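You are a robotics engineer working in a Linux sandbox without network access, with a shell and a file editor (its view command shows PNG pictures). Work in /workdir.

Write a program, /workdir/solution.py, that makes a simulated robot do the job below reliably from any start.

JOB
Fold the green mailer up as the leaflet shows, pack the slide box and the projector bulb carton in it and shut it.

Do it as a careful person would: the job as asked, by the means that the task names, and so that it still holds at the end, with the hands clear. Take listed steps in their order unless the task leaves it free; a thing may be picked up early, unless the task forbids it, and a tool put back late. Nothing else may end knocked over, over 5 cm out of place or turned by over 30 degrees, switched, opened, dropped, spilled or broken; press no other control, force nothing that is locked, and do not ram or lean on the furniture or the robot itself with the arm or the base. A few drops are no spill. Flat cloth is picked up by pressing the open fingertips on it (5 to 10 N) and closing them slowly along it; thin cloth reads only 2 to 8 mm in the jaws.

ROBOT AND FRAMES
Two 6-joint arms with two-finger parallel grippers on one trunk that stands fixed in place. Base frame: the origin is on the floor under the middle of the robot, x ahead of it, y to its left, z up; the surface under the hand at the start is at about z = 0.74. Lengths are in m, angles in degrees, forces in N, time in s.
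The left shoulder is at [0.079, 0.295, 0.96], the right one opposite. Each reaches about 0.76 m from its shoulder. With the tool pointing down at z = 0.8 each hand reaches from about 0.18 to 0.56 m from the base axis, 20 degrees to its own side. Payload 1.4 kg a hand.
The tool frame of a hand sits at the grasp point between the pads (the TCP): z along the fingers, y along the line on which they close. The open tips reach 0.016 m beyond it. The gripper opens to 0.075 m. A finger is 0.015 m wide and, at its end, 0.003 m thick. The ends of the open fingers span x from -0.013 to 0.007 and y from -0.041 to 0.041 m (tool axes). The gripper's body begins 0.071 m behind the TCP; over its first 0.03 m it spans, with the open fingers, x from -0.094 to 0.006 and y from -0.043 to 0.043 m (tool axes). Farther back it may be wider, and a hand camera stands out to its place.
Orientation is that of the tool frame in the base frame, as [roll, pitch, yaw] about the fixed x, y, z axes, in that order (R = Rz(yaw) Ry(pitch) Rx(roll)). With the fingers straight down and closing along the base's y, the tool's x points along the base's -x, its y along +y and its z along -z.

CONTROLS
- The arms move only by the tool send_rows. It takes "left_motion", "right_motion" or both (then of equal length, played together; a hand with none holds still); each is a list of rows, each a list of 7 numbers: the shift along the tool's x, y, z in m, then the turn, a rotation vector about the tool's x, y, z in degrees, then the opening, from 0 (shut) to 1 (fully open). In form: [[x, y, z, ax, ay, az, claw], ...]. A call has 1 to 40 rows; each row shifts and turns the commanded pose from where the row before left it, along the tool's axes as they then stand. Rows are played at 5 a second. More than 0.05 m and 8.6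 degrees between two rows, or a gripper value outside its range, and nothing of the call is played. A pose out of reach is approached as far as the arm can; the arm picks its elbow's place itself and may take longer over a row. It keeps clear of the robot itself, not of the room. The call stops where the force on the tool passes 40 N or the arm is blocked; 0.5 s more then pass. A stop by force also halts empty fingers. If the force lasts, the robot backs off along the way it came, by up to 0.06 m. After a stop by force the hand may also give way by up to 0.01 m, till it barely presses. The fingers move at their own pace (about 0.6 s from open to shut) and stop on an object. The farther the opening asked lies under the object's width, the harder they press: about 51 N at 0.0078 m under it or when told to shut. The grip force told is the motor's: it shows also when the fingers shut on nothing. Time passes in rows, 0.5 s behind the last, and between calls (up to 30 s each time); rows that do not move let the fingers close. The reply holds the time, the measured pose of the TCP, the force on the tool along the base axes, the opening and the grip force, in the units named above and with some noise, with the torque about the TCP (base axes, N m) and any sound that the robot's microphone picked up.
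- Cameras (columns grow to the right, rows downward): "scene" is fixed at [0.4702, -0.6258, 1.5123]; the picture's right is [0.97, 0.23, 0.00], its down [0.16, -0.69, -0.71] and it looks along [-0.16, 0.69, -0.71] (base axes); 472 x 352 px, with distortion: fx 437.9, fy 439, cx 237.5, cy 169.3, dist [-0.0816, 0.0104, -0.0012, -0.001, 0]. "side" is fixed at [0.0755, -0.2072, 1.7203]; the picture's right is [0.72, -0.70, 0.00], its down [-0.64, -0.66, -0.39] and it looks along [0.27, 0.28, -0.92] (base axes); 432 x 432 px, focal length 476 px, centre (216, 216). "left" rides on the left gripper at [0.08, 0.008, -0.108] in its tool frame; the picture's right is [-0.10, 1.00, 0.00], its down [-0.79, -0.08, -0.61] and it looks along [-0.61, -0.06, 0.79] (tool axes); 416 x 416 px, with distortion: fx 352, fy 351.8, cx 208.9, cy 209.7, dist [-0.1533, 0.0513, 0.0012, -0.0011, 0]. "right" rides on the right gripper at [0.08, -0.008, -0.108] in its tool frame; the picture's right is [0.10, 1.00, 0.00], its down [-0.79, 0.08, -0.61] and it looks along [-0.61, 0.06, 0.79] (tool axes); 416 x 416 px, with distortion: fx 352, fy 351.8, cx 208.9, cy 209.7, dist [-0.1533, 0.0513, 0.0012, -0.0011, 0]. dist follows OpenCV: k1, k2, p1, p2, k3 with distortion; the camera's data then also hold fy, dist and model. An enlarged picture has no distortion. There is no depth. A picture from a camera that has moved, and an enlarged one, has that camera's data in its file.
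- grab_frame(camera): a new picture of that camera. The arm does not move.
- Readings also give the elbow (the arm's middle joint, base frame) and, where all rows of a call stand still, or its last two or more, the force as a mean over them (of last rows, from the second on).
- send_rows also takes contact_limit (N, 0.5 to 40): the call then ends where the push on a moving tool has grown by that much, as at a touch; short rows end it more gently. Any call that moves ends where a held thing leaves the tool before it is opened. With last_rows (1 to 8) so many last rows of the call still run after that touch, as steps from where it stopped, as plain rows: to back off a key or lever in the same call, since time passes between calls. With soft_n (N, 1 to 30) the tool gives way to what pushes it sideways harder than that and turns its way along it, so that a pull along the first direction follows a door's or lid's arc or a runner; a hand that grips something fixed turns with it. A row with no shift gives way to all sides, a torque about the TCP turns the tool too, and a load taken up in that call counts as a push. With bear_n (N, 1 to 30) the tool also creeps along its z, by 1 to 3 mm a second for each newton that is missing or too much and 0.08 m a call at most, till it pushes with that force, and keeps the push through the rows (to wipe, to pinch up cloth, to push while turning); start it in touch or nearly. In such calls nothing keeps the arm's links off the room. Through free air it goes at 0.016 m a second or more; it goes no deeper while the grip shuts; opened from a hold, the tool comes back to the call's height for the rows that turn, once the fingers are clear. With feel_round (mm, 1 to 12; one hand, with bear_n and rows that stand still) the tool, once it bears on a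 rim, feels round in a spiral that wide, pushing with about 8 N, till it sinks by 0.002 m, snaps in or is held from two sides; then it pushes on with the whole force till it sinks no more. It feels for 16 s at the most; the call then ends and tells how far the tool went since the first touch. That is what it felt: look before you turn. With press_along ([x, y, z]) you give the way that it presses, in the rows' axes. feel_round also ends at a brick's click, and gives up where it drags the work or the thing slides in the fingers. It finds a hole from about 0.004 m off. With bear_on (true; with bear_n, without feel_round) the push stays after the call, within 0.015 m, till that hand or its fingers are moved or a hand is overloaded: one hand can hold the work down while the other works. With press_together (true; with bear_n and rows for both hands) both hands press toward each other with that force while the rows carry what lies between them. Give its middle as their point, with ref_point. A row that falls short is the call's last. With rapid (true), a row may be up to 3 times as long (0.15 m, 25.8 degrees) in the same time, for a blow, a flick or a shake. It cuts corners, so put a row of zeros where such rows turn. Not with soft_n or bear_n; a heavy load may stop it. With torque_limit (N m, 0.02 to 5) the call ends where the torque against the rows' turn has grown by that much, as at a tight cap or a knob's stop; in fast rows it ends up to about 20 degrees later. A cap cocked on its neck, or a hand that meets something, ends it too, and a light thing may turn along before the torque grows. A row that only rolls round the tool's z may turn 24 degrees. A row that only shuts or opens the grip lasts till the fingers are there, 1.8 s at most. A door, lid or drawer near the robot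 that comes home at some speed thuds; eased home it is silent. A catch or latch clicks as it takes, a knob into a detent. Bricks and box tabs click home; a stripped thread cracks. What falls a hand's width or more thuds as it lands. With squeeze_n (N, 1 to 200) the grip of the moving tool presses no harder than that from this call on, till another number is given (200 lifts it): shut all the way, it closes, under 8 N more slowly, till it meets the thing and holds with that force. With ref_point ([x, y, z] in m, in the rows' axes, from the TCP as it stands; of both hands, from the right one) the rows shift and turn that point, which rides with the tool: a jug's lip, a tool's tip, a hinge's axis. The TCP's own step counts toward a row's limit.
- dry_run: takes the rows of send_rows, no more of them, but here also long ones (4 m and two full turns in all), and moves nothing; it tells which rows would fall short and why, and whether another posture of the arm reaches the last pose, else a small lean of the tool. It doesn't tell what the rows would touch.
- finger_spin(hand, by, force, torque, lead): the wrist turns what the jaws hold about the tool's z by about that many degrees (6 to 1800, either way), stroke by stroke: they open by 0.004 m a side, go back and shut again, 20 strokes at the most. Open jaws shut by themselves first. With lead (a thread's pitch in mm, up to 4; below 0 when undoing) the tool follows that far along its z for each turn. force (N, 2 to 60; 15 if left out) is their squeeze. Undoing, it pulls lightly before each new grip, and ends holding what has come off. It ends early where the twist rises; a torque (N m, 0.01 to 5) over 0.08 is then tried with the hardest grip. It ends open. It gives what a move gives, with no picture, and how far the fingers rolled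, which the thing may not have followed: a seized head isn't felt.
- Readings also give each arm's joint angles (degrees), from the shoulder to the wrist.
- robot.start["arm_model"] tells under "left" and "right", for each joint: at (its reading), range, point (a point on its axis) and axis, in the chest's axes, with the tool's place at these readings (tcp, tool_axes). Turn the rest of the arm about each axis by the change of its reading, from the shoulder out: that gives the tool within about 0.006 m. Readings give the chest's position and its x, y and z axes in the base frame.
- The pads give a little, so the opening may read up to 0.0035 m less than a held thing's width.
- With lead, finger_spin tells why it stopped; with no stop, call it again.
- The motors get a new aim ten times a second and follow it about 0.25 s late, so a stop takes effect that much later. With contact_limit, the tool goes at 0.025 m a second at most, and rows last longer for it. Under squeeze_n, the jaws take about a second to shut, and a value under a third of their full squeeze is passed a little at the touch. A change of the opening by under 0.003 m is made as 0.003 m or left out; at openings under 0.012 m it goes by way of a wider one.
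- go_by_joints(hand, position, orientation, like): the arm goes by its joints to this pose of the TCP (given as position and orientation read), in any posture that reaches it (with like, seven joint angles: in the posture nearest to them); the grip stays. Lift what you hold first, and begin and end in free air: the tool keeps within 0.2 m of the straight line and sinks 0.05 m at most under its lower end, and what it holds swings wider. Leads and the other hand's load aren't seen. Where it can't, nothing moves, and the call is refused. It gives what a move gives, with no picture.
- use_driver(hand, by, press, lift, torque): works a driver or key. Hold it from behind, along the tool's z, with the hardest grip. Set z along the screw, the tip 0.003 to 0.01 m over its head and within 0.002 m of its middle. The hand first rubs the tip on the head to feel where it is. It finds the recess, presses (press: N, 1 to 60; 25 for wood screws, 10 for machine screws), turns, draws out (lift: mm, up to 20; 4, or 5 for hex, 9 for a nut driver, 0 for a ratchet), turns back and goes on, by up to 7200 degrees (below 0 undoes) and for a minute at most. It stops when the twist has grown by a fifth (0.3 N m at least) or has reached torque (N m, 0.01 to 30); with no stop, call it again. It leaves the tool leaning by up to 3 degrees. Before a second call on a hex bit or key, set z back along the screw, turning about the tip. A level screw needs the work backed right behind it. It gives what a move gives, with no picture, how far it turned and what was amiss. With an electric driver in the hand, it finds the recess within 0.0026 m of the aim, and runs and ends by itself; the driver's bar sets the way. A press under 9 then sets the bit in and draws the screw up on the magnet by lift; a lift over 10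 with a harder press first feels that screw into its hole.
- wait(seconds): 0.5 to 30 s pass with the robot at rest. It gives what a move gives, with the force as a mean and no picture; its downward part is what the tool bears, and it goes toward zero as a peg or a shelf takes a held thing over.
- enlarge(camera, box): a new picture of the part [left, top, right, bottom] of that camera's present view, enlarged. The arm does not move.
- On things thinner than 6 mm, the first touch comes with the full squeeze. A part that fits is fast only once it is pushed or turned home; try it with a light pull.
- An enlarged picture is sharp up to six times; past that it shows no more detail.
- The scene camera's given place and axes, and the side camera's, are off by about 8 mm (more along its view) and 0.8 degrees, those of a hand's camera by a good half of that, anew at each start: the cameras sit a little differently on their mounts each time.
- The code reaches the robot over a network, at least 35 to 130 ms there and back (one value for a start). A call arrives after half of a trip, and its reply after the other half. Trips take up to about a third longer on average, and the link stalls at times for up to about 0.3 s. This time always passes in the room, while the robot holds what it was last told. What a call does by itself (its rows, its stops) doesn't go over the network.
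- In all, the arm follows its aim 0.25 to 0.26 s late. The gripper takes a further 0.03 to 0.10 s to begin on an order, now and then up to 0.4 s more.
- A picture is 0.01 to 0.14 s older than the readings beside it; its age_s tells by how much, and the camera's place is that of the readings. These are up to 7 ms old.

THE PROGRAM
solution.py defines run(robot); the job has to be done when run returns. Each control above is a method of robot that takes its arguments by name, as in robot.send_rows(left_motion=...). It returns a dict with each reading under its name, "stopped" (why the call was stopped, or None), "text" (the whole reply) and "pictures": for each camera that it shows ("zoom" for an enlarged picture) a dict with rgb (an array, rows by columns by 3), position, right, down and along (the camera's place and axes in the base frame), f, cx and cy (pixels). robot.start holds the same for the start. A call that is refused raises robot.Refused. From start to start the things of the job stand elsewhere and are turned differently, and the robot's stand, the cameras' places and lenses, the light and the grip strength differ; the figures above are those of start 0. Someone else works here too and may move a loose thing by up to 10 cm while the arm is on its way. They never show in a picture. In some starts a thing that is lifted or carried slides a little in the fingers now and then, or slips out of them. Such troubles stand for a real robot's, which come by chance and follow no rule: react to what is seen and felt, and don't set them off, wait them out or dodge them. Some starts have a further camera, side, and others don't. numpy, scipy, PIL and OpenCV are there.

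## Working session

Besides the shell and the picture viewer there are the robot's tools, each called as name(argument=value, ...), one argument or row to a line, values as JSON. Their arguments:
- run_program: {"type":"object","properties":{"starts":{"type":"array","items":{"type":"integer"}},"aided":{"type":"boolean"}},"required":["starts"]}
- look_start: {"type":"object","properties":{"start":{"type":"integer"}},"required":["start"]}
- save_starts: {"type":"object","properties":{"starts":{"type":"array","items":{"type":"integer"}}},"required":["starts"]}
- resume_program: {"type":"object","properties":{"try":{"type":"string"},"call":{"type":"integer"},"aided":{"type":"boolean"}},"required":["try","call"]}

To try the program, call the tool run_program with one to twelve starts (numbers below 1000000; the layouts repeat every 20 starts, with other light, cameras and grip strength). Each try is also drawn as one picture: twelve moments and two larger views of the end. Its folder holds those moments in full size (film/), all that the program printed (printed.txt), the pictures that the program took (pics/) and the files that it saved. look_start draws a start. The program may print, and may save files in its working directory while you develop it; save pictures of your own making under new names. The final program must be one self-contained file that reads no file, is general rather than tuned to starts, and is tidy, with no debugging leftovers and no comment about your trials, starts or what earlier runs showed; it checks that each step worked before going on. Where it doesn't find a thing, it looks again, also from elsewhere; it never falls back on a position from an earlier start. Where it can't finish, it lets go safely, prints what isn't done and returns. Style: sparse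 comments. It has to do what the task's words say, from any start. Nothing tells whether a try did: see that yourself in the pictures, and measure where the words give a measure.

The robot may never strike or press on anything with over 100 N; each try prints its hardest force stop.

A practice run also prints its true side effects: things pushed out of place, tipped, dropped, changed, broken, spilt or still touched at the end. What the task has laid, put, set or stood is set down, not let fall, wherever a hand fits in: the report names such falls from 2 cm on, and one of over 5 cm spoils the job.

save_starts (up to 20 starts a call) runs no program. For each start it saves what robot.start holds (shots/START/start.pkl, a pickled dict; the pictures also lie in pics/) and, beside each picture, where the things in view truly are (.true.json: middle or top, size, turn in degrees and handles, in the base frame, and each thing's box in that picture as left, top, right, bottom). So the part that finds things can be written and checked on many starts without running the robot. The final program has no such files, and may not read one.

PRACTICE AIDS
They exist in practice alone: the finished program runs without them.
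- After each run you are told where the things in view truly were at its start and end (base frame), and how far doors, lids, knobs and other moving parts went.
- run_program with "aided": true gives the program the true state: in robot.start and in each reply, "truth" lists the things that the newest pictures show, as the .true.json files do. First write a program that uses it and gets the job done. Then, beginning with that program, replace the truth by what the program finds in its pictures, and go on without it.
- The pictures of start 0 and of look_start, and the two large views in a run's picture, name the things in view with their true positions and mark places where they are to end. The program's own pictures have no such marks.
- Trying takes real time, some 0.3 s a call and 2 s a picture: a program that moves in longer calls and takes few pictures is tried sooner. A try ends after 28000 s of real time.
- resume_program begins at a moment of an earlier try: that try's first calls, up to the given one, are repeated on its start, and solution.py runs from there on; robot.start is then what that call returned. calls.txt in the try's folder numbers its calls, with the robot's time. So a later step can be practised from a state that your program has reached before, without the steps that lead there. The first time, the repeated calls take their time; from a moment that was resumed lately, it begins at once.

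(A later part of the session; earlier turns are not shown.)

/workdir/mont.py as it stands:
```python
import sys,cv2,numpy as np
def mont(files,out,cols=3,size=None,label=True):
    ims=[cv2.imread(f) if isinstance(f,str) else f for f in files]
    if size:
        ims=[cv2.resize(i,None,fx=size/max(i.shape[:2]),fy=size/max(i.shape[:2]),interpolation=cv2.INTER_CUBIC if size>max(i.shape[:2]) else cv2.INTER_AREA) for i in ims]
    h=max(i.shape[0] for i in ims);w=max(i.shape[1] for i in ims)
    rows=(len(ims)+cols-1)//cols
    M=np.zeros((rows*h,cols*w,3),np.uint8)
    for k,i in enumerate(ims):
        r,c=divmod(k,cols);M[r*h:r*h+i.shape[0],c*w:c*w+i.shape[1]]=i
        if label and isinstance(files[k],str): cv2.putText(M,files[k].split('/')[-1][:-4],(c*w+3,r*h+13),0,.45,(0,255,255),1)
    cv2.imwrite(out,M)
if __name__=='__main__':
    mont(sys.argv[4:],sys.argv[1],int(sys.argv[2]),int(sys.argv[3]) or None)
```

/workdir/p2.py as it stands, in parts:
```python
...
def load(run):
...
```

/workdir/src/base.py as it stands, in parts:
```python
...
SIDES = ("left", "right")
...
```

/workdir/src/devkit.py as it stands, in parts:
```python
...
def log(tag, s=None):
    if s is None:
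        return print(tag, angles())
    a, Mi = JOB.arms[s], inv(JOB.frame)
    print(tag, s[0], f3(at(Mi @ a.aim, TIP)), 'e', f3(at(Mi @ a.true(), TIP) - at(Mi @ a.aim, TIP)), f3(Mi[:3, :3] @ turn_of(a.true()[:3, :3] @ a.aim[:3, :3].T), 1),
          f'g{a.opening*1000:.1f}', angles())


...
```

```bash
cd /workdir && sed -n 300,610p src/job.py
```

```text
    def left_ears(self):
        self.ears("left")

    def right_ears(self):
        self.rise("right", 0.09)
        self.ears("right")

    def pinch_front(self, side):
        """Takes the front wall between the pads and holds it upright."""
        def grip(a, up=0, gap=None, push=0, back=0):
            R = rot(Y, a - 90 - back) @ lean(24, 0, X)
            return self.point(side, behind(-1, a, 44, 48, 0) - up * R[:, 2], R, gap, (0, 0, -push))

        first = self.angle["front"]
        back = np.clip(first - 72, 0, 17)
        self.move(side, grip(first, 65, 0.04, back=back), grip(first, back=back), grip(first, back=back / 6))
        self.move(side, Goal(gap=0), rest=6, squeeze_n=30)
        log('pinched', side)
        self.move(side, grip(first, push=4), grip(89, push=8), turn=4)
        self.held = (side, self.arms[side].true(), self.frame, self.arms[side].push[:3])
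        self.see()
        log('upright', side)

    def prop_back(self, side):
        def finger(a, v=66, off=4, f=0):
            R = aimed(*(np.interp(a, (50, 57, 70, 85), k) for k in ((79, 78, 69, 66), (-10, -12, -12, -12))))
            return self.point(side, behind(1, a, 48, v, off), R, 0, (-f, 0, 0))

        clear, first = self.point(side, (0, 160, 90), lean(42, 24), 0), min(78, self.angle["back"] - 2)
        self.move(side, clear, finger(first, 150, 12), finger(first, 66, 10), step=0.02)
        self.move(side, finger(90, f=2), step=0.004, rest=4)
        self.move(side, finger(76, 66, 6), step=0.004)
        self.move(side, finger(76, 150, 12), clear, step=0.02)
        self.see()
        log('propped', side)

    def raise_flap(self, side):
        """The holder tips the mailer, so that a finger gets under the side flap. It stands the flap up and bends it over the ears."""
        holder = other(side)
        level, sign = self.arms[holder].aim, 1 if side == "left" else -1

        def arc(centre, a, r, force, out=42, near=24):
            c, s = np.cos(np.radians(a)), np.sin(np.radians(a))
            return self.point(side, (-30, centre[0] + r * c, centre[1] + r * s), lean(out, near), 0, (0, -s * force, c * force))

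        def lifting(a, r):
            return arc((83.3, 0), a, r, np.interp(a, (3, 25), (0, 1.1)), np.interp(a, (20, 70), (54, 42)), np.interp(a, (10, 50), (10, 24)))

        self.move(side, self.point(side, (-30, 238, 70), lean(54, 10), 0))
        tipped = about(at(self.frame, mm(0, -sign * 83.3, 0)), self.frame[:3, 0], 6.5 * sign) @ level
        self.arms.go({holder: Goal(tipped, push=-Z), side: lifting(2.5, 150)}, step=0.015, turn=2, rest=2)
        self.see()
        log('tipped', side)
        self.move(side, lifting(3, 123), step=0.01)
        self.arms.go({holder: Goal(level, push=self.held[3]), side: lifting(5, 121)}, step=0.008, turn=2)
        self.see()
        log('under', side)
        self.against(side, [lifting(a, 118) for a in range(15, 90, 10)])
        self.see()
        log('stood', side)
        for a in range(90, 166, 15):
            self.against(side, [arc((83.3, 65), a, 51, 2)])
            print(sideang(side), end=' | ')
        self.see()
        log('raised', side)

    def sweep_in(self, side):
        """The other hand takes the flap over and sweeps the inner wall down, with the first one behind the outer wall."""
        sweeper = other(side)
        self.move(sweeper, Goal(gap=0.03, push=0 * Z), rest=2, squeeze_n=200)
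        self.rise(sweeper, 0.075)
        self.move(sweeper, self.point(sweeper, (-20, 10, 120), lean(20, 23), 0), self.point(sweeper, (-3, -27, 105), lean(20, 23)))
        self.move(sweeper, self.point(sweeper, (-3, -25, 68), lean(20, 23), 0, (0, 0, -2)), step=0.01)
        print(sideang(side))
        R = lean(42, 24)
        self.move(side, self.point(side, (-30, 55, 100), R), self.point(side, (-10, 108, 85), R), self.point(side, (-10, 96, 45), R), step=0.02)
        self.see()
        log('handed', side)
        for v, z, out, push, back in ((-26, 40, 25, (0, -2), 0), (-45, 18, 30, (-1, -1), 1), (-64, 11, 38, (-3, -1), 3)):
            self.arms.go({sweeper: self.point(sweeper, (-10, v, z), lean(out, 23), 0, (0, *push)), side: self.point(side, (-10, 88, 40), R, 0, (0, -back, 0))}, step=0.012)
            print(sideang(side), f3(self.where(sweeper), 1), f3(self.where(side), 1), end=' | ')

    def clamp(self, side):
        """The two hands squeeze the walls onto the ears. The one inside then draws its wall down and plants itself on the base."""
        sweeper, R = other(side), lean(42, 24)
        for z, push, back in ((11, (-6, 0), 6), (11, (-10, 0), 10), (11, (-12, 0), 12), (5, (-8, -6), 8), (5, (-4, -10), 2)):
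            self.arms.go({sweeper: self.point(sweeper, (-10, -72, z), lean(40, 24), 0, (0, *push)), side: self.point(side, (-10, 88, 22), R, 0, (0, -back, 0))}, step=0.012, rest=2)
            print(sideang(side), f3(self.where(sweeper), 1), f3(self.where(side), 1), end=' | ')
        self.move(side, Goal(push=0 * Z), self.point(side, (-10, 115, 70), R))
        self.see()
        log('held', side)

    def presser(self, side, z, out=10, push=(0, 0), v=78):
        return self.point(side, (-12, v, z), lean(out, 24), 0.004, (0, *push))

    def seat(self, side):
        """Presses on the top strip while the other hand keeps the tab over its slot."""
        sweeper, clicks = other(side), self.arms.clicks
        self.move(side, self.presser(side, 110, 20, v=130), self.presser(side, 85))
        self.move(side, self.presser(side, 71), self.presser(side, 69, 10, (0, -6)), step=0.005, rest=2)
        for f, b, z, d in ((6, 4, 5, 4), (10, 5, 10, 0), (14, 5, 12, 0), (18, 5, 12, 0), (18, 1, 12, 0)):
            self.arms.go({sweeper: self.point(sweeper, (-8, -73, z), lean(40, 23), 0, (0, -b, -d)), side: self.presser(side, 69, 10, (-0.5 * b, -f))}, rest=4)
            print(f, b, sideang(side), true_angles().get('back'), f3(self.where(side), 1), f3(self.where(sweeper), 1))
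            if self.arms.clicks > clicks:
                break
        self.arms.go({sweeper: self.point(sweeper, (-10, -72, 5), lean(40, 24), 0, (0, -2, -10)), side: self.presser(side, 69, 10, (0, -6))})
        self.move(side, self.presser(side, 70), self.presser(side, 90), self.presser(side, 110, 20, v=130))
        self.see()

    def latch(self, side):
        sweeper, clicks = other(side), self.arms.clicks
        for _ in range(3):
            self.clamp(side)
            if self.arms.clicks == clicks:
                if self.angle["back"] < 87:
                    self.prop_back(side)
                self.seat(side)
            if self.arms.clicks > clicks:
                break
            self.move(side, self.point(side, (-10, 110, 70), lean(42, 24), 0), self.point(side, (-10, 90, 22), lean(42, 24)), step=0.015)
        else:
            raise Trouble(f"the {side} tab does not click into its slot")
        self.move(sweeper, self.point(sweeper, (-10, -72, 5), lean(40, 24), 0, (0, 0, -6)), self.point(sweeper, (-10, -62, 16), lean(40, 23)))
        self.move(sweeper, self.point(sweeper, (-10, -10, 80), lean(35, 23)), self.point(sweeper, (-10, 50, 110), lean(25, 23)), self.point(sweeper, (-20, 150, 120), lean(25, 20)))
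        self.see()
        log('latched')
        self.move(side, self.presser(side, 110, 20, v=110), self.presser(side, 85, 0))
        self.move(side, self.presser(side, 70, 0), self.presser(side, 67, 0, (0, -18)), step=0.005, rest=3)
        print(sideang(side))
        self.rise(side, 0.05)
        self.move(side, self.point(side, (-20, 150, 120), lean(25, 20)))
        self.see()
        log('pressed', side)

    def upright(self):
        self.rise("left", 0.09)
        self.pinch_front("left")
        self.prop_back("right")

    def raised(self):
        self.raise_flap("right")

    def rolled(self):
        self.sweep_in("right")

    def seat_right(self):
        self.latch("right")

    def raised_left(self):
        self.pinch_front("right")
        self.raise_flap("left")

    def rolled_left(self):
        self.sweep_in("left")

    def seat_left(self):
        self.latch("left")

    def stow(self, name, floor):
        """Sets an item down in the box, with the hand tipped back a little to stay off the lid."""
        side = "left" if self.item[name][1, 3] > self.frame[1, 3] else "right"
        sign, width = (1 if side == "left" else -1), SIZE[name][1]

        def spot(yaw, u=7, v=0, z=0):
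            return self.frame @ pose(mm(u, sign * v, z + 3) + floor * Z, rot(Y, -5) @ rot(Z, yaw))

        yaw, G = next(((yaw, G) for G in grasps(True) for yaw in (90, -90) if self.reaches(side, self.item[name] @ G, spot(yaw) @ G)), (0, None))
        if G is None:
            raise Trouble(f"the {name} is out of reach")
        self.move(other(side), self.point(other(side), (-30, 230, 130), lean(15, 10)))
        self.pick(side, name, G)
        over = 80 - 1000 * floor
        self.travel(side, spot(yaw, -30, 220, over) @ G, height=0.8)
        self.move(side, Goal(spot(yaw, -30, 30, over) @ G), Goal(spot(yaw, -12, 0, over) @ G), Goal(spot(yaw, -10, 0, over - 25) @ G), step=0.02)
        self.see()
        self.move(side, Goal(spot(yaw, 5, 0, 10) @ G), step=0.012)
        self.move(side, Goal(spot(yaw) @ G, push=-2 * Z), step=0.004, rest=2)
        self.see()
        log('put', side)
        self.move(side, Goal(gap=self.arms[side].opening + 0.006, push=np.zeros(3)), rest=3, squeeze_n=200)
        self.move(side, Goal(spot(yaw, 5, 0, 15) @ G), step=0.005)
        self.move(side, Goal(spot(yaw, -10, 0, over - 20) @ G), Goal(spot(yaw, -25, 0, over + 10) @ G), Goal(spot(yaw, -30, 200, over + 20) @ G), step=0.02)
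        self.see()
        log('stowed', side)
        print([(t['name'], f3(at(inv(self.frame), t['centre'])), t['yaw'], t['tilt']) for t in RB.truth if t['name'].endswith(name)])

    def pack(self):
        self.item = {n: pose([*t["centre"][:2], TABLE], rot(Z, t["yaw"])) for n in SIZE for t in self.look_items() if t["name"].endswith(n)}
        self.stow("slide box", HALF)
        self.stow("bulb carton", HALF + SIZE["slide box"][2])

    def look_items(self):
        self.see()
        return RB.truth

    def carry(self, side, target):
        """Slides the box, held by its front wall, to the target."""
        a = self.arms[side]
        self.move(side, Goal(push=1 * unit(target[:3, 3] - self.frame[:3, 3]) - Z), Goal(target @ inv(self.frame) @ a.true()), step=0.012, turn=3, rest=2)
        self.press(side, 6)
        self.see()
        self.held = (side, a.true(), self.frame, a.push[:3])

    def let_go(self, side, back=0.07, tilt=12):
        a = self.arms[side]
        self.move(side, Goal(gap=0.02, push=0 * Z), rest=2, squeeze_n=200)
        self.move(side, Goal(about(at(a.aim, TIP), self.frame[:3, 1], -tilt) @ a.aim), Goal(about(at(a.aim, TIP), self.frame[:3, 1], -tilt) @ a.aim @ pose(-back * Z)))

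    def pinch_lid(self, side):
        R = aimed(55, 0, -90)
        self.move(side, self.point(side, (-10, 190, 170), aimed(40, 10, -45), 0.03), *[self.point(side, (53, 48, 125) - d * R[:, 2], R) for d in (100, 0)])
        self.move(side, Goal(gap=0), rest=6, squeeze_n=50)
        self.press(side, 5)
        self.held = (side, self.arms[side].true(), self.frame, self.arms[side].push[:3])
        self.see()
        log('lid pinched', side)

    def overfold(self, side, name, spot, table, asked, force):
        """Bends a flap of the lid far over with a fingertip at that spot of the blank, so that it springs back to about square."""
        def finger(a, shift=(0, 0, 0)):
            T = panel_poses(np.eye(4), {"back": 89.5, name: a})[name]
            R = aimed(*(np.interp(a, (0, 30, 90, 120, 150, 170), k) for k in table))
            return self.point(side, 1000 * at(T, mm(*spot, -5)) + shift, R, 0, np.interp(a, (-10, 10), (0, force)) * T[:3, 2])

        self.move(side, finger(-15, (-50, 150, 30)), finger(-15, (0, 100, 20)), finger(-15))
        self.against(side, [finger(a) for a in np.linspace(-10, asked, asked // 9)])
        self.see()
        log('over', side)
        self.arms.wait(2)
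        self.against(side, [slack(finger(a)) for a in np.linspace(asked, 0.4 * asked, 11)[1:]] + [slack(finger(0.37 * asked, (-10, 110, 30)))])
        self.see()
        log('rest')

    def wing(self, side):
        self.overfold(side, "left wing", (116.7 + 40, 72 + 40), ((58, 58, 58, 58, 62, 64), (-12, -7, 14, 24, 42, 54), (-5, -15, 0, 0, 0, 0)), 175, 2.8)

    def station(self):
        self.pinch_front("right")
        self.carry("right", pose([0.375, -0.01, TABLE + HALF]))
        self.let_go("right")

    def tuck(self):
        self.pinch_lid("right")
        self.overfold("left", "tuck", (216.5 + 46, 5), ((50, 50, 45, 42, 40, 40), (-8, -4, 14, 35, 58, 70), (0, 0, 20, 60, 120, 150)), 102, 4.4)

    def wing1(self):
        self.wing("left")
        self.let_go("right", 0.1, 0)

    def wing2(self):
        self.pinch_front("left")
        self.wing("right")
        self.carry("left", pose([0.36, -0.01, TABLE + HALF]))
        self.let_go("left")

    def fork(self, side, lid, bend, b, push=(0, 0), off=0.0, up=0.0, tilt=0.0):
        """One fingertip lies on the tuck, b mm from its crease, and the other on the lid."""
        P = panel_poses(np.eye(4), {"back": 89.5, "lid": lid, "tuck": bend})
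        q, R = 1000 * at(P["tuck"], mm(216.5 + b, 8, -1.5)), rot(Y, tilt) @ lean(np.interp(lid, (15, 60), (28, 12)), 0, X)
        gap = (off + 1.5 + (q - 1000 * at(P["lid"], mm(216.5, 0, 0))) @ P["lid"][:3, 2]) / -(R[:, 1] @ P["lid"][:3, 2]) / 1000
        return self.point(side, q + up * Z, R, gap, (push[0], 0, -push[1]), pad(-gap))

    def shut(self):
        side = "left"
        self.move("right", self.point("right", (-10, 190, 110), aimed(55, 0, -90)))
        self.move(side, self.point(side, (-80, 70, 170), lean(28, 0, X)), self.point(side, (-60, 40, 222), lean(28, 0, X)), self.fork(side, 0, 60, 34, off=8, up=38), self.fork(side, 0, 60, 34, off=8, up=10))
        self.move(side, self.fork(side, 0, 80, 32, (0, 2), 8, tilt=8), self.fork(side, 0, 100, 30, (0.5, 4.5), 6, tilt=8), self.fork(side, 0, 102, 30, (0, 5), tilt=8), step=0.005)
        self.see()
        log('fork', side)
        for part in (((8, 105, 30, (0, 5), 0, 0, 5), (15, 108, 30, (0, 5.5))), ((22, 110, 30, (0, 6)), (30, 112, 32, (0, 6.5))), ((38, 113, 34, (0, 7), 0, 0, -2), (45, 114, 35, (0.3, 7.5), 0, 0, -4)),
                     ((52, 114, 35, (0.7, 8), 0, 0, -7),), ((59, 114, 35, (1, 8), 0, 0, -12),), ((67, 114, 35, (1.2, 8), 0, 0, -19),)):
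            self.move(side, *[self.fork(side, *k) for k in part], step=0.006, rest=1)
            self.see()
            log(f'lid {part[-1][:2]}', side)

    def shut2(self):
        side = "left"

        def thumb(lid, s, force, gap=FULL):
            T = panel_poses(np.eye(4), {"back": 89.5, "lid": lid})["lid"]
            return self.point(side, 1000 * at(T, mm(116.7 + s, 8, -1.5)), lean(12, 0, X), gap, force * T[:3, 2], pad(gap))

        self.move(side, thumb(70, 52, 7), step=0.006, turn=4, rest=2)
        self.see()
        log('loose', side)
        self.move(side, thumb(80, 60, 6), thumb(91, 65, 10), step=0.006, rest=2)
        self.see()
        log(f'lid', side)
        self.move(side, thumb(90, 65, 0), step=0.001)
        self.rise(side, 0.06)
        self.see()
        log('free', side)

    STAGES = "survey square pry_back raise_back over_back shift pry_front fold_front left_ears right_ears upright raised rolled seat_right raised_left rolled_left seat_left pack station tuck wing1 wing2 shut shut2".split()


def run(robot):
    done = begin(robot, Job)
    stages = Job.STAGES[Job.STAGES.index(done) + 1:] if done else Job.STAGES
    try:
        for name in stages:
            getattr(JOB, name)()
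            save(name)
    except Trouble as e:
        print("TROUBLE", e)
        peek()
        log('end')
```

```bash
cd /workdir && cat lib.py; echo ------; cat p8.py; echo -----; cat p4.py | head -60; echo ----; cat cal1.py | head -60; ls runs | tail -5; cat show.sh
```

```text
import sys,pickle,glob,json,os,time
for f in ('base','model','arms','tools','room','sight','eyes'): exec(open(f'/workdir/src/{f}.py').read())
from mont import mont
np.set_printoptions(precision=2,suppress=True,linewidth=200)
def overlay(v,frame,angle,reach=.003):
    im=np.clip(v.rgb*(0.55+.45*v.free[...,None]),0,255).astype(np.uint8)[:,:,::-1].copy(); im=cv2.resize(im,None,fx=2,fy=2)
    poses=stacked(frame,angle)
    for T,(n,p) in zip(poses,PANELS.items()):
        o=np.pad(p[3],((0,0),(0,1))); o[:,2]=HALF*np.sign((v.T[:3,3]-T[:3,3])@T[:3,2])
        for a,b in zip(o,np.roll(o,-1,0)):
            uv=v.project(at(T,np.linspace(a,b,max(2,int(np.linalg.norm(b-a)/.004)))))
            for q in uv: cv2.circle(im,tuple(np.clip(2*q+.5,-50,2000).round().astype(int).tolist()),1,(0,0,255),-1)
    return im
def truth_of(s):
    T={}
    for f in glob.glob(f'/workdir/shots/{s}/pics/*.true.json'):
        t=json.load(open(f)); t=t if isinstance(t,list) else t['things']; T.update({x['name']:x for x in t})
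    return T
def frame_of(T):
    m=T['green mailer']; return pose([*m['centre'][:2],.7415],rot(Z,(m['yaw']+180)%180-90))
FLAT=dict.fromkeys(CREASES,0.)
def err(D): return np.r_[D[:3,3]*1000,turn_of(D[:3,:3])]
------
from lib import *
class R: pass
st=pickle.load(open('runs/011_start18/log.pkl','rb'))[-1]; r=R(); r.start=st
arms=Arms(r); E=Eyes(r,arms); cal,E.slip,E.mount,GAUGE=pickle.load(open('v/cal_18.pkl','rb'))
for s in SIDES: arms[s].offset,arms[s].stand=cal[s]
def tangles(T):
    return {t["name"][13:].replace(" wall top", " top").replace(" wall", "").replace("lid wing", "wing").replace(" flap", "").replace("lid tuck", "tuck"):t['now'] for t in T if 'now' in t and t['name'].startswith('green mailer ')}
def state(f):
    P,T,A=pickle.load(open(f,'rb'))
    for s in SIDES: arms[s].read,arms[s].q,arms[s].push,_,arms[s].opening=A[s]; arms[s].push=np.r_[arms[s].push,0,0,0][:6]
    V=[E.view('scene' if n=='zoom' else n,c) for n,c in P.items()]
    m=[t for t in T if t['name']=='green mailer']
    return V,(GAUGE@frame_of({'green mailer':m[0]}) if m else None),tangles(T),m
if __name__=='__main__':
  rng=np.random.default_rng(0); ims=[]
  for run in sys.argv[2:]:
    fs=sorted(glob.glob(f'runs/{run}_start18/view_*.pkl')); known={}
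    for f in fs[::-1]: known.update(tangles(pickle.load(open(f,'rb'))[1]))
    for f in fs:
        V,M,A,m=state(f)
        if M is None: continue
        changed=[c for c in A if abs(A[c]-known[c])>4]; known.update(A); full={**FLAT,**known}
        for c in CREASES:
            if c not in known and ' ' in c: full[c]=known.get(other(c.split()[0])+c[c.index(' '):],0)
        V=[v for v in V if sys.argv[1]=='all' or v.name[:2] in sys.argv[1].split(',')]
        F0=level(M,np.r_[rng.normal(0,.006,2),0],rng.normal(0,2)); A0={c:a+(rng.normal(0,25) if c in changed else rng.normal(0,1)) for c,a in full.items()}
        t=time.time(); F,B,sg,sh=track(V,F0,A0,{c:(0,176) for c in changed})
        print(f[5:8],f[-7:-4],err(inv(M)@F)[[0,1,2,5]].round(1),f"t{m[0]['tilt']}",np.round(sh,1),' '.join(f"{c}:{A[c]:.0f}>{B[c]:.0f}±{sg[6+CREASES.index(c)]:.0f}" for c in A if c in changed or abs(A[c]-B[c])>4),f'{time.time()-t:.1f}s')
        if any(abs(A[c]-B[c])>10 for c in A) and len(ims)<12: ims+=[overlay(v,F,B) for v in V]
  if ims: mont(ims,'v/a.png',4,480)
-----
from p2 import *
import lib
src=open('src/eyes.py').read()
for run in ('011_start15','011_start18'):
    arms,E,M,F,V=load(run)
    G,chi=E.calibrate(V,F); print(err(inv(M)@G),(chi**2).sum()*6,[arms[s].offset for s in SIDES]); ref=tips(arms,G,M)
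    g=dict(lib.__dict__); exec(src.replace('np.r_[0.1, 0.1, 20,','np.r_[0.0005, 0.0005, .3,'),g)
    G,chi=g['Eyes'].calibrate(E,V,M); print(err(inv(M)@G),(chi**2).sum()*6,[arms[s].offset for s in SIDES]); print((tips(arms,G,M)-ref).T)
    for v in V[:2]: print(v.name,err(inv(G@inv(v.frame)@v.T)@v.told))
----
from dev import *
exec(open('src/ctl0.py').read()); exec(open('src/model.py').read()); exec(open('src/aid.py').read())
from mont import mont
def camT(c): return pose(c['position'],Rot.from_matrix(np.column_stack([c['right'],c['down'],c['along']])).as_matrix())
def withT(c,T): return dict(c,position=T[:3,3],right=T[:3,0],down=T[:3,1],along=T[:3,2])
def flat_edges(step=.004):
    pts=[];nr=[]
    polys=[(p[3]*1000).astype(np.float32) for p in PANELS.values()]
    for n,(_,_,_,o) in PANELS.items():
        sg=np.sign(cv2.contourArea(o.astype(np.float32),True))
        for a,b in zip(o,np.roll(o,-1,0)):
            L=np.linalg.norm(b-a)
            if L<.006: continue
            d=(b-a)/L; nn=sg*np.array([d[1],-d[0]])
            for t in np.linspace(.003,L-.003,max(1,int(L/step))):
                p=a+t*d
                if any(cv2.pointPolygonTest(q,tuple(map(float,(p+k*nn)*1000)),False)>=0 for q in polys for k in (.001,.004)): continue
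                pts.append([*p,HALF]); nr.append([*nn,0])
    return np.array(pts),np.array(nr)
EP,EN=flat_edges()
def samp(im,uv): return cv2.remap(im,uv[...,0].astype(np.float32),uv[...,1].astype(np.float32),cv2.INTER_LINEAR,borderMode=cv2.BORDER_CONSTANT,borderValue=np.nan)
def dpose(x): return pose(x[:3]/1000,Rot.from_rotvec(x[3:],degrees=True).as_matrix())
def fit(c,M,hand):
    f=c['rgb'].astype(np.float32); lg=np.log(cv2.GaussianBlur(f,(0,0),.7)+8)
    g=lg[...,1]-lg[...,0]
    gm=(g>.13).astype(np.float32); gm=gm*2-1; gm[hand]=0
    T=camT(c); best=(-1e9,)
    for roll in (-6,-3,0,3,6):
        Tr=T@pose(R=rot(Z,roll)); im=np.zeros((416+160,416+160),np.float32)
        for p in PANELS.values():
            o=p[3]; o=np.vstack([np.linspace(a,b,5) for a,b in zip(o,np.roll(o,-1,0))])
            cc=withT(c,Tr); cc.pop('dist')
            cv2.fillPoly(im,[np.round(project(cc,at(M,np.c_[o,o[:,0]*0]))+80).clip(-3000,3000).astype(np.int32)],1)
        sc=cv2.matchTemplate(im[::2,::2].copy(),gm[::2,::2].copy(),cv2.TM_CCORR); _,v,_,loc=cv2.minMaxLoc(sc)
        if v>best[0]: best=(v,roll,loc[0]*2-80,loc[1]*2-80)
    T=T@pose(R=rot(Z,best[1])@Rot.from_rotvec([-best[3]/380,best[2]/380,0]).as_matrix())
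    gg=(f[...,1]-f[...,0])/cv2.GaussianBlur(f.mean(2)+10,(0,0),6); gg[hand]=np.nan
    P=at(M,EP); N=at(M,EP+EN*.001)
    for r in (20,14,8,5,3,3):
        cc=withT(c,T); uv=project(cc,P); tan=project(cc,at(M,EP+np.cross(Z,EN)*.001))-uv; n=tan[:,::-1]*[1,-1]; n/=np.linalg.norm(n,axis=1)[:,None]
        n*=np.sign(((project(cc,N)-uv)*n).sum(1))[:,None]
        s=np.arange(-r-2,r+2.01,.5); pr=samp(gg,uv[:,None]+s[None,:,None]*n[:,None])
        d=np.nan_to_num(pr[:,:-4]-pr[:,4:]); d*=(pr[:,:-4]>0.05)&(pr[:,4:]<0.1); k=d[:,1:-1].argmax(1)+1; i=np.arange(len(k))
        d=np.nan_to_num(pr[:,:-4]-pr[:,4:])
        ok=(d[i,k]>.15)&(k>1)&(k<d.shape[1]-2)&((P-T[:3,3])@T[:3,2]>.05)
        off=s[k+2]+.5*np.clip(.5*(d[i,k-1]-d[i,k+1])/(d[i,k-1]-2*d[i,k]+d[i,k+1]-1e-9),-1,1)
        tg=uv+off[:,None]*n
        if ok.sum()<20: return None
        res=lambda x:((project(withT(c,T@dpose(x)),P[ok])-tg[ok])*n[ok]).sum(1)
        o=least_squares(res,np.zeros(6),loss='cauchy',f_scale=r/6); T=T@dpose(o.x)
    im=c['rgb'][:,:,::-1].copy()
    for p in project(withT(c,T),P): cv2.circle(im,tuple(np.clip(p,-99,999).round().astype(int).tolist()),1,(0,0,255),-1)
    return T,ok.sum(),np.median(np.abs(o.fun)),np.linalg.inv(o.jac.T@o.jac+1e-9*np.eye(6)),im,(P[ok],tg[ok],n[ok],o.fun,EP[ok],EN[ok])
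if __name__=='__main__':
  for run in sys.argv[1:]:
    L=pickle.load(open(f'runs/{run}/log.pkl','rb')); st=L.pop(); M=mailer_of(st)
    out=[];ims=[]
    for s in SIDES:
        E=[(cmd,r) for cmd,r in L if r.get('pic',[0])[0]==s]
        stack=np.array([r['pic'][1]['rgb'].max(2) for _,r in E]); hand=cv2.dilate((np.percentile(stack,40,axis=0)<85).astype(np.uint8),np.ones((9,9)))>0
112_start18
113_start18
114_start18
116_start15
116_start18
#!/bin/bash
# show.sh cols size n : montage of last n pics of last run
d=$(ls -d runs/* | tail -1); date +%T
python3 mont.py v/a.png $1 $2 $(ls $d/pics/*.png | tail -$3)
```

View /workdir/start0/pics/000_scene.png

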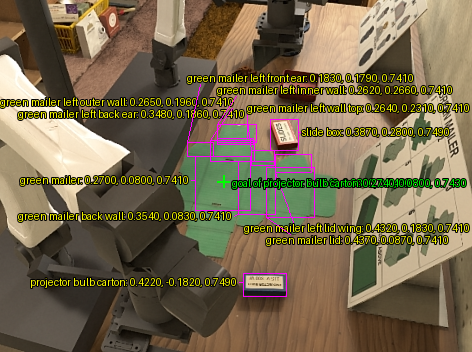

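```bash
cd /workdir && ls runs/011_start18 runs/116_start18 | head -60; cat p2.py; cat p3.py; python3 - <<'E'
from lib import *
L=pickle.load(open('runs/011_start18/log.pkl','rb')); st=L.pop()
for cmd,r in L:
    if 'pic' in r:
        s=r['pic'][0]
        if s in SIDES: print(s, r[s+'_position'], r[s+'_orientation'], r[s+'_joint angles'])
E
```

```text
runs/011_start18:
calls.txt
film
film.png
log.pkl
pics
printed.txt
solution.py

runs/116_start18:
calls.txt
ck_survey.pkl
film
film.png
pics
printed.txt
solution.py
view_018.pkl
view_027.pkl
view_036.pkl
view_045.pkl
view_054.pkl
view_063.pkl
from lib import *
class R: pass
def load(run):
    L=pickle.load(open(f'runs/{run}/log.pkl','rb')); st=L.pop(); r=R(); r.start=st
    arms=Arms(r); E=Eyes(r,arms); M=frame_of(truth_of(int(run.split('start')[1])))
    V=[E.view(n,c) for n,c in st['pictures'].items()]
    F,_=scan([(v,v.green,faces(FLAT,.022)) for v in V],pose([.33,0,.7415]),.25,70,14)
    V=[v for v in V if v.name in E.fixed]
    for cmd,rep in L:
        if 'pic' in rep: arms.take(dict(rep,text='')); V.append(E.view(*rep['pic']))
    t=time.time(); ok=[E.align(v,F,.07) for v in V]; print(run,'aligned',sum(ok),len(V),time.time()-t)
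    mont([overlay(v,F,FLAT) for v,k in zip(V,ok) if not k][:8]+[overlay(v,F,FLAT) for v in V[2:6]],'v/a.png',4,400)
    return arms,E,M,F,[v for v,k in zip(V,ok) if k]
WORKP=[((113,107,0),lean(0,0,X)),((0,45,2),lean(15,0,X)),((-10,160,2),lean(42,0,X)),((70,64,50),aimed(78,-15)),((-10,-64,11),lean(38,23)),((-12,78,69),lean(10,24)),((53,48,125),aimed(55,0,-90)),((-116,66,0),lean(0,0,X))]
def tips(arms,F,M,ref=None):
    "where the tips go, in the mailer's frame, for given readings"
    out=[]
    for s in SIDES:
        a=arms[s]
        for p,Rr in WORKP:
            q=a.kin.solve(pose([.36,-.01,.7415])@sided(s,placed(p,Rr)))[0]
            out.append(at(M@inv(F)@a.stand@a.kin.chain(q+a.offset)[0],TIP))
    return np.array(out)*1000
if __name__=='__main__':
  for run in ('011_start15','011_start18'):
    arms,E,M,F,V=load(run); t=time.time()
    G,chi=E.calibrate(V,F); print(err(inv(M)@G),time.time()-t,'chi',np.median(chi),chi.max(),[arms[s].offset for s in SIDES]); print({n:err(T) for n,T in E.slip.items()})
    pickle.dump(({s:(arms[s].offset,arms[s].stand) for s in SIDES},E.slip,E.mount,G@inv(M)),open(f'v/cal_{run[-2:]}.pkl','wb'))
    ref=tips(arms,G,M); rng=np.random.default_rng(0)
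    for n in (6,9,12):
        e=[]
        for k in range(5):
            sub=[v for v in V if v.name in E.fixed]+[v for s in SIDES for v in rng.permutation([v for v in V if v.name==s])[:n]]
            G,chi=E.calibrate(sub,F); e.append(tips(arms,G,M)-ref)
        e=np.array(e); print(n,'rms',np.sqrt((e**2).mean((0,1))),'max',np.abs(e).max((0,1)))
from p2 import *
ims=[]
for run in ('011_start15','011_start18'):
    arms,E,M,F,V=load(run)
    G,chi=E.calibrate(V,F); print(err(inv(M)@G),{n:err(T) for n,T in E.slip.items()})
    pickle.dump(({s:arms[s].offset for s in SIDES},E.slip,E.mount),open(f'v/cal_{run[-2:]}.pkl','wb'))
    for s in SIDES:
        v=[v for v in V if v.name==s][3]; v.T=E.mount[s]@E.slip[s]
        for sg in (1,-1):
            c=v.project(mm(0,sg*37.5,16)).round().astype(int); im=cv2.resize(np.clip(v.rgb*1.5,0,255).astype(np.uint8)[c[1]-25:c[1]+35,c[0]-30:c[0]+30,::-1],None,fx=8,fy=8,interpolation=cv2.INTER_CUBIC)
            for x in (-13,-7,-3,0,3,7):
                for y in (37.5,40.5):
                    q=(v.project(mm(x,sg*y,16))-c+[30.5,25.5])*8; cv2.circle(im,tuple(q.round().astype(int).tolist()),3,(0,0,255) if x else (0,255,255),-1)
            ims.append(im)
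mont(ims,'v/a.png',4,440)
left [0.3055, -0.0428, 0.9061] [-178.3, 1.4, -175.9] [49.6, 38.7, 0.0, 69.3, 69.8, 90.1, 53.7]
left [0.4328, -0.0523, 0.8965] [-174.0, -15.7, -114.0] [34.1, 46.5, 0.0, 63.0, 61.6, 75.7, 102.0]
left [0.2805, 0.02, 0.9126] [-155.1, -17.8, -145.4] [34.2, 7.6, 0.0, 121.7, 31.9, 65.7, 76.8]
left [0.2776, 0.099, 0.9297] [-134.9, -32.4, -168.4] [12.6, 16.0, 0.0, 120.1, 49.1, 36.8, 35.3]
left [0.2687, -0.0366, 0.9878] [179.2, 15.1, 139.0] [58.6, 24.1, 0.0, 72.7, 69.1, 95.3, 17.0]
left [0.2786, -0.0588, 0.9092] [-179.6, 0.5, 167.8] [54.6, 42.1, 0.0, 63.1, 74.2, 90.1, 42.4]
left [0.2723, -0.0582, 0.9141] [-158.6, 3.1, 160.7] [49.6, 28.4, 0.0, 86.7, 51.1, 73.1, 31.8]
left [0.4326, 0.0116, 0.8505] [-178.3, -50.3, -115.0] [18.5, 55.8, 0.0, 74.4, 55.1, 39.9, 81.8]
left [0.337, 0.0005, 0.9083] [-177.3, -18.4, -119.4] [34.0, 25.7, 0.0, 94.7, 55.2, 71.9, 95.7]
left [0.3033, -0.0732, 0.9164] [-155.1, -10.5, 176.1] [44.0, 37.8, 0.0, 74.7, 58.2, 64.6, 44.5]
left [0.3865, -0.0241, 0.8861] [-175.5, 5.2, 122.3] [44.1, 54.3, 0.0, 46.1, 75.7, 84.4, -13.7]
left [0.3919, -0.021, 0.9359] [-153.8, -14.2, -170.7] [30.6, 43.2, 0.0, 62.6, 66.6, 61.3, 45.2]
left [0.3288, 0.0097, 0.8636] [-177.1, -3.6, 138.8] [45.4, 44.7, 0.0, 69.8, 68.9, 86.9, 4.3]
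left [0.273, -0.1401, 0.9383] [-166.1, -7.8, -138.3] [57.3, 33.3, 0.0, 74.4, 57.3, 84.7, 100.6]
left [0.3298, -0.0185, 0.9292] [-179.1, 12.5, 148.0] [49.1, 31.0, 0.0, 75.7, 61.1, 92.8, 16.7]
left [0.3675, -0.0627, 0.8858] [-170.0, 3.4, 161.5] [44.7, 52.6, 0.0, 50.0, 69.9, 82.5, 26.4]
left [0.2628, 0.0197, 0.9929] [-179.5, 10.6, 114.5] [54.3, 16.3, 0.0, 82.0, 71.4, 87.5, -11.0]
left [0.3733, -0.0381, 0.8861] [-149.1, -30.3, -179.3] [30.8, 60.9, 0.0, 49.2, 77.6, 48.4, 37.1]
left [0.3386, -0.0025, 0.9242] [-172.4, -5.7, 168.1] [40.6, 43.1, 0.0, 59.6, 78.8, 80.6, 28.9]
left [0.2669, 0.0396, 0.9167] [-175.0, 8.0, 164.2] [47.6, 14.0, 0.0, 102.7, 53.9, 90.0, 31.5]
left [0.3374, -0.0239, 0.9574] [-164.2, -4.6, -138.7] [41.0, 20.9, 0.0, 87.9, 56.1, 83.5, 83.8]
left [0.3561, -0.0478, 0.8955] [-174.6, -31.2, -128.1] [33.8, 39.6, 0.0, 81.6, 55.2, 58.6, 88.2]
left [0.3607, -0.0358, 0.8902] [-170.1, -20.3, -150.5] [35.2, 45.0, 0.0, 68.9, 65.6, 67.5, 66.6]
left [0.3179, -0.0737, 0.8799] [-165.1, -25.2, -128.9] [41.9, 28.5, 0.0, 102.3, 31.5, 66.6, 100.0]
left [0.2693, -0.0673, 0.9123] [-175.6, 4.1, -145.0] [56.0, 30.2, 0.0, 81.2, 64.3, 94.2, 90.7]
left [0.3482, -0.0163, 0.8646] [-149.4, -32.5, -140.9] [28.9, 28.8, 0.0, 114.7, 14.1, 51.7, 85.0]
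right [0.3857, -0.1696, 0.9137] [163.3, -16.5, 134.3] [5.6, 20.2, 0.0, 102.1, 54.4, 66.9, 54.3]
right [0.3426, -0.267, 0.9017] [175.1, 4.2, -131.4] [8.6, 12.4, 0.0, 108.4, 59.2, 83.5, -40.2]
right [0.3054, -0.2316, 0.9438] [164.6, 7.2, -133.6] [10.6, 7.4, 0.0, 105.4, 70.6, 73.4, -37.3]
right [0.3362, -0.0289, 0.9505] [172.6, -11.1, 123.0] [33.3, 17.3, 0.0, 94.4, 60.7, 79.1, 91.8]
right [0.2722, -0.3257, 0.9751] [-175.9, 14.1, -116.9] [-5.2, -17.8, 0.0, 119.6, 68.9, 78.5, -66.8]
right [0.318, -0.0909, 0.9316] [172.5, -2.4, 159.4] [29.8, 15.3, 0.0, 99.0, 61.3, 83.4, 50.8]
right [0.3033, -0.2135, 0.9512] [-178.6, 1.4, -129.3] [24.3, 4.0, 0.0, 106.8, 67.3, 90.6, -26.4]
right [0.3675, -0.1468, 0.855] [172.6, -17.6, 161.2] [14.9, 37.7, 0.0, 88.7, 64.2, 74.1, 33.4]
right [0.347, -0.1462, 0.9518] [175.4, -1.7, -129.7] [29.1, 24.2, 0.0, 82.0, 77.0, 86.3, -21.2]
right [0.3488, -0.0512, 0.9177] [175.6, -4.7, 124.8] [32.0, 21.1, 0.0, 94.9, 59.9, 85.1, 87.5]
right [0.2714, -0.1589, 0.9538] [175.6, 1.1, -145.7] [31.3, 5.1, 0.0, 105.2, 68.8, 85.6, -2.9]
right [0.3434, -0.0425, 0.8879] [172.8, -5.3, -123.3] [41.5, 44.1, 0.0, 66.0, 76.8, 84.4, -15.1]
right [0.3689, -0.0495, 0.9128] [162.4, -4.7, 136.3] [29.0, 17.4, 0.0, 103.2, 43.8, 80.5, 74.8]
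right [0.3972, -0.1751, 0.9009] [155.0, -53.1, 116.7] [-6.4, 30.0, 0.0, 112.8, 41.6, 33.1, 67.2]
right [0.2828, -0.0341, 0.9055] [179.3, -0.4, 149.3] [42.8, 19.9, 0.0, 98.2, 61.3, 89.4, 73.5]
right [0.3342, -0.2275, 0.9438] [-178.9, 2.1, -137.8] [18.5, 9.5, 0.0, 102.2, 65.9, 90.2, -23.7]
right [0.2587, -0.1618, 0.9416] [172.6, -1.9, -158.9] [28.3, 4.3, 0.0, 109.6, 67.0, 82.4, 7.2]
right [0.2506, -0.1603, 0.9498] [179.4, 2.3, -178.1] [31.4, -1.3, 0.0, 112.3, 66.7, 90.6, 29.4]
right [0.3412, -0.1452, 0.8517] [174.8, -10.6, 146.8] [16.9, 24.9, 0.0, 107.1, 50.8, 78.5, 50.3]
right [0.3274, -0.0586, 0.8993] [167.9, -4.5, 127.0] [32.6, 11.7, 0.0, 112.5, 44.0, 84.6, 86.6]
right [0.2961, -0.2787, 0.9518] [163.7, 7.4, -162.9] [-3.5, 0.3, 0.0, 111.3, 67.4, 72.2, -21.5]
right [0.3501, -0.0521, 0.897] [177.7, -32.5, 125.6] [21.5, 32.1, 0.0, 94.2, 60.0, 58.0, 74.8]
right [0.4047, -0.1399, 0.897] [-179.5, -1.2, 141.8] [19.0, 31.7, 0.0, 83.1, 66.3, 89.3, 57.3]
right [0.3445, -0.1511, 0.8965] [175.5, 6.3, -133.1] [27.0, 18.1, 0.0, 102.1, 55.4, 83.6, -19.9]
right [0.3579, 0.0041, 0.8926] [-178.7, -1.8, 138.7] [39.1, 39.2, 0.0, 72.1, 70.3, 88.4, 80.4]
right [0.3306, -0.2057, 0.9078] [-173.0, 13.2, -120.2] [23.1, -0.5, 0.0, 121.3, 44.4, 87.8, -35.7]
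```

```bash
cd /workdir && python3 - <<'E'
from lib import *
for s in list(range(20))+list(range(100,120)):
    st=pickle.load(open(f'shots/{s}/start.pkl','rb'))
    P=st['pictures']
    print(s, np.round(st['left_position'],2), np.round(st['left_orientation']), np.round(st['right_position'],2),np.round(st['right_orientation']), 'sc',np.round(P['scene']['position'],2), 'si',np.round(P['side']['position'],2) if 'side' in P else None, np.round(st['chest position'],3))
E
```

```text
0 [0.32 0.23 1.01] [ 180.    0. -180.] [ 0.29 -0.42  0.98] [-179.   -0.  180.] sc [ 0.47 -0.63  1.51] si [ 0.08 -0.21  1.72] [-0.    0.    0.96]
1 [0.36 0.48 0.95] [ 178.    0. -180.] [ 0.33 -0.21  0.99] [180.   0. 180.] sc [ 0.05 -0.71  1.37] si [ 0.21 -0.24  1.79] [0.   0.   0.96]
2 [0.25 0.48 1.01] [ 179.   -0. -180.] [ 0.35 -0.5   0.95] [-178.    0.  180.] sc [0.71 0.72 1.45] si [ 0.13 -0.28  1.8 ] [0.   0.   0.96]
3 [0.28 0.45 0.98] [ 179.   -0. -180.] [ 0.25 -0.48  0.99] [-179.   -0.  180.] sc [0.22 0.52 1.65] si [ 0.11 -0.09  1.8 ] [-0.    0.    0.96]
4 [0.27 0.46 0.98] [ 179.    0. -180.] [ 0.32 -0.53  0.95] [-179.    0.  180.] sc [ 0.19 -0.63  1.64] si [0.07 0.05 1.81] [0.   0.   0.96]
5 [0.22 0.5  1.01] [ 179.   -0. -180.] [ 0.29 -0.42  0.99] [-179.   -1.  180.] sc [-0.08 -0.58  1.94] si [0.14 0.14 1.81] [-0.    0.    0.96]
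6 [0.3  0.41 0.99] [ 179.    0. -180.] [0.27 0.01 0.95] [ 180.   -0. -180.] sc [0.52 0.79 1.31] si [-0.01  0.19  1.65] [0.   0.   0.96]
7 [0.3  0.55 0.95] [ 179.    0. -180.] [ 0.35 -0.49  0.95] [-179.    0.  180.] sc [-0.13 -0.62  1.95] si [ 0.17 -0.01  1.86] [ 0.   -0.    0.96]
8 [0.35 0.18 0.95] [-179.    0.  180.] [ 0.35 -0.5   0.95] [-179.    0.  180.] sc [-0.13 -0.5   1.58] si [ 0.   -0.11  2.14] [0.   0.   0.96]
9 [0.25 0.48 1.  ] [ 179.   -0. -180.] [ 0.34 -0.51  0.95] [-179.    0. -180.] sc [0.26 0.54 1.68] si [ 0.14 -0.05  1.83] [-0.    0.    0.96]
10 [0.35 0.5  0.95] [ 179.    0. -180.] [ 0.31 -0.55  0.95] [-179.    0.  180.] sc [ 0.24 -0.58  1.7 ] si [0.19 0.19 1.84] [-0.   -0.    0.96]
11 [0.35 0.5  0.95] [ 179.    0. -180.] [ 0.3  -0.55  0.95] [-179.    0.  180.] sc [ 0.74 -0.72  1.49] si [0.18 0.27 1.82] [ 0.   -0.    0.96]
12 [0.33 0.52 0.95] [ 179.   -0. -180.] [ 0.36 -0.16  0.95] [ 179.    0. -180.] sc [0.6  0.6  1.64] si [0.17 0.09 1.81] [-0.   -0.    0.96]
13 [0.31 0.55 0.95] [ 179.    0. -180.] [ 0.32 -0.1   0.95] [-180.    1. -180.] sc [0.64 0.96 1.86] si [0.16 0.01 1.84] [-0.    0.    0.96]
14 [0.33 0.22 0.95] [-180.    0. -180.] [ 0.27 -0.02  0.95] [ 180.   -0. -180.] sc [0.23 0.81 1.45] si [-0.01 -0.13  2.03] [ 0.   -0.    0.96]
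15 [0.25 0.48 1.01] [ 179.   -0. -180.] [ 0.27 -0.45  0.97] [-179.   -0.  180.] sc [ 0.17 -0.58  1.6 ] si [ 0.11 -0.01  1.81] [-0.    0.    0.96]
16 [0.26 0.47 1.02] [ 179.   -0. -180.] [ 0.31 -0.13  0.95] [180.   0. 180.] sc [ 0.26 -0.65  1.4 ] si [0.15 0.04 1.78] [ 0.   -0.    0.96]
17 [0.32 0.34 0.95] [180.   1. 180.] [0.27 0.01 0.95] [ 179.   -0. -180.] sc [0.17 0.77 1.4 ] si [0.1  0.18 1.71] [0.   0.   0.96]
18 [0.37 0.47 0.95] [ 179.    0. -180.] [ 0.23 -0.5   1.  ] [-179.    0.  180.] sc [0.69 0.61 1.53] si [0.18 0.18 1.82] [ 0.   -0.    0.96]
19 [0.31 0.12 0.95] [-179.    0. -180.] [ 0.31 -0.55  0.95] [-179.    0.  180.] sc [0.41 0.59 1.35] si [ 0.08 -0.34  1.74] [ 0.   -0.    0.96]
100 [0.34 0.2  0.95] [-180.   -0. -180.] [ 0.27 -0.03  0.95] [ 180.    0. -180.] sc [0.49 0.95 2.19] si [ 0.18 -0.03  1.71] [0.   0.   0.96]
101 [0.36 0.48 0.95] [ 178.    0. -180.] [ 0.29 -0.57  0.95] [-179.    0.  180.] sc [ 0.03 -0.61  1.64] si [ 0.16 -0.05  1.87] [-0.    0.    0.96]
102 [0.25 0.48 1.03] [ 179.    0. -180.] [ 0.35 -0.5   0.95] [-178.    0.  180.] sc [ 0.03 -0.59  1.6 ] si [0.1  0.24 1.8 ] [0.   0.   0.96]
103 [0.32 0.09 0.95] [-180.    0.  180.] [ 0.25 -0.48  1.01] [-179.    0.  180.] sc [0.19 0.65 1.33] si [ 0.15 -0.32  1.73] [-0.   -0.    0.96]
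104 [0.26 0.46 1.02] [ 179.    0. -180.] [ 0.26 -0.47  1.02] [-179.    0. -180.] sc [ 0.18 -0.59  1.61] si [0.21 0.21 1.81] [ 0.   -0.    0.96]
105 [0.28 0.58 0.95] [ 179.   -0. -180.] [ 0.37 -0.47  0.95] [-179.    0.  180.] sc [-0.08 -0.44  1.61] si [-0.01 -0.12  2.16] [0.   0.   0.96]
106 [0.3  0.4  0.95] [ 179.    0. -180.] [0.27 0.   0.95] [ 179.    0. -180.] sc [-0.2   0.97  1.53] si [0.01 0.09 2.02] [-0.    0.    0.96]
107 [0.3  0.56 0.95] [ 179.    0. -180.] [ 0.35 -0.49  0.95] [-179.    0. -180.] sc [ 0.67 -0.71  1.45] si [0.19 0.36 1.81] [0.   0.   0.96]
108 [0.33 0.22 0.95] [180.   0. 180.] [ 0.28 -0.44  0.99] [-179.    0.  180.] sc [ 0.51 -0.49  1.64] si [ 0.15 -0.02  1.79] [ 0.   -0.    0.96]
109 [0.31 0.12 0.95] [-179.    0.  180.] [ 0.27 -0.45  0.98] [-180.   -0. -180.] sc [0.02 0.99 2.12] si [ 0.27 -0.22  2.13] [-0.    0.    0.96]
110 [0.35 0.5  0.95] [ 179.    0. -180.] [ 0.25 -0.48  1.02] [-179.    0.  180.] sc [0.82 0.73 1.43] si [-0.03 -0.15  2.15] [ 0.   -0.    0.96]
111 [0.28 0.44 1.02] [ 179.    0. -180.] [ 0.33 -0.22  0.98] [ 180.    0. -180.] sc [0.58 0.64 1.62] si [ 0.15 -0.13  1.78] [-0.    0.    0.96]
112 [0.26 0.46 1.02] [ 179.    0. -180.] [ 0.32 -0.53  0.95] [-179.    0.  180.] sc [ 0.12 -0.58  1.65] si [0.15 0.04 1.84] [ 0.   -0.    0.96]
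113 [0.25 0.48 1.01] [ 179.   -0. -180.] [ 0.33 -0.08  0.95] [-180.    1. -180.] sc [ 0.2  -0.66  1.41] si [0.16 0.01 1.81] [ 0.   -0.    0.96]
114 [0.21 0.5  0.98] [-180.    0. -180.] [ 0.27 -0.02  0.95] [ 180.   -0. -180.] sc [0.64 0.62 1.56] si [0.21 0.23 1.76] [-0.    0.    0.96]
115 [0.31 0.55 0.95] [ 179.   -0. -180.] [ 0.27 -0.45  0.97] [-179.   -0.  180.] sc [ 0.74 -0.94  1.69] si [0.1  0.22 1.81] [0.   0.   0.96]
116 [0.33 0.53 0.95] [ 179.   -0. -180.] [ 0.31 -0.13  0.98] [180.   0. 180.] sc [0.8  1.09 1.71] si [0.27 0.1  1.84] [ 0.   -0.    0.96]
117 [0.32 0.24 0.95] [ 180.    1. -180.] [0.27 0.01 0.95] [ 179.   -0. -180.] sc [0.15 0.66 1.52] si [0.18 0.02 1.73] [-0.   -0.    0.96]
118 [0.37 0.47 0.95] [179.   0. 180.] [ 0.28 -0.58  0.95] [-179.   -0.  180.] sc [-0.07 -0.47  1.68] si [-0.1   0.13  2.14] [0.   0.   0.96]
119 [0.27 0.44 0.97] [ 179.   -0. -180.] [ 0.25 -0.48  1.  ] [-179.    0.  180.] sc [ 0.54 -0.68  1.49] si [0.14 0.25 1.77] [0.   0.   0.96]
```

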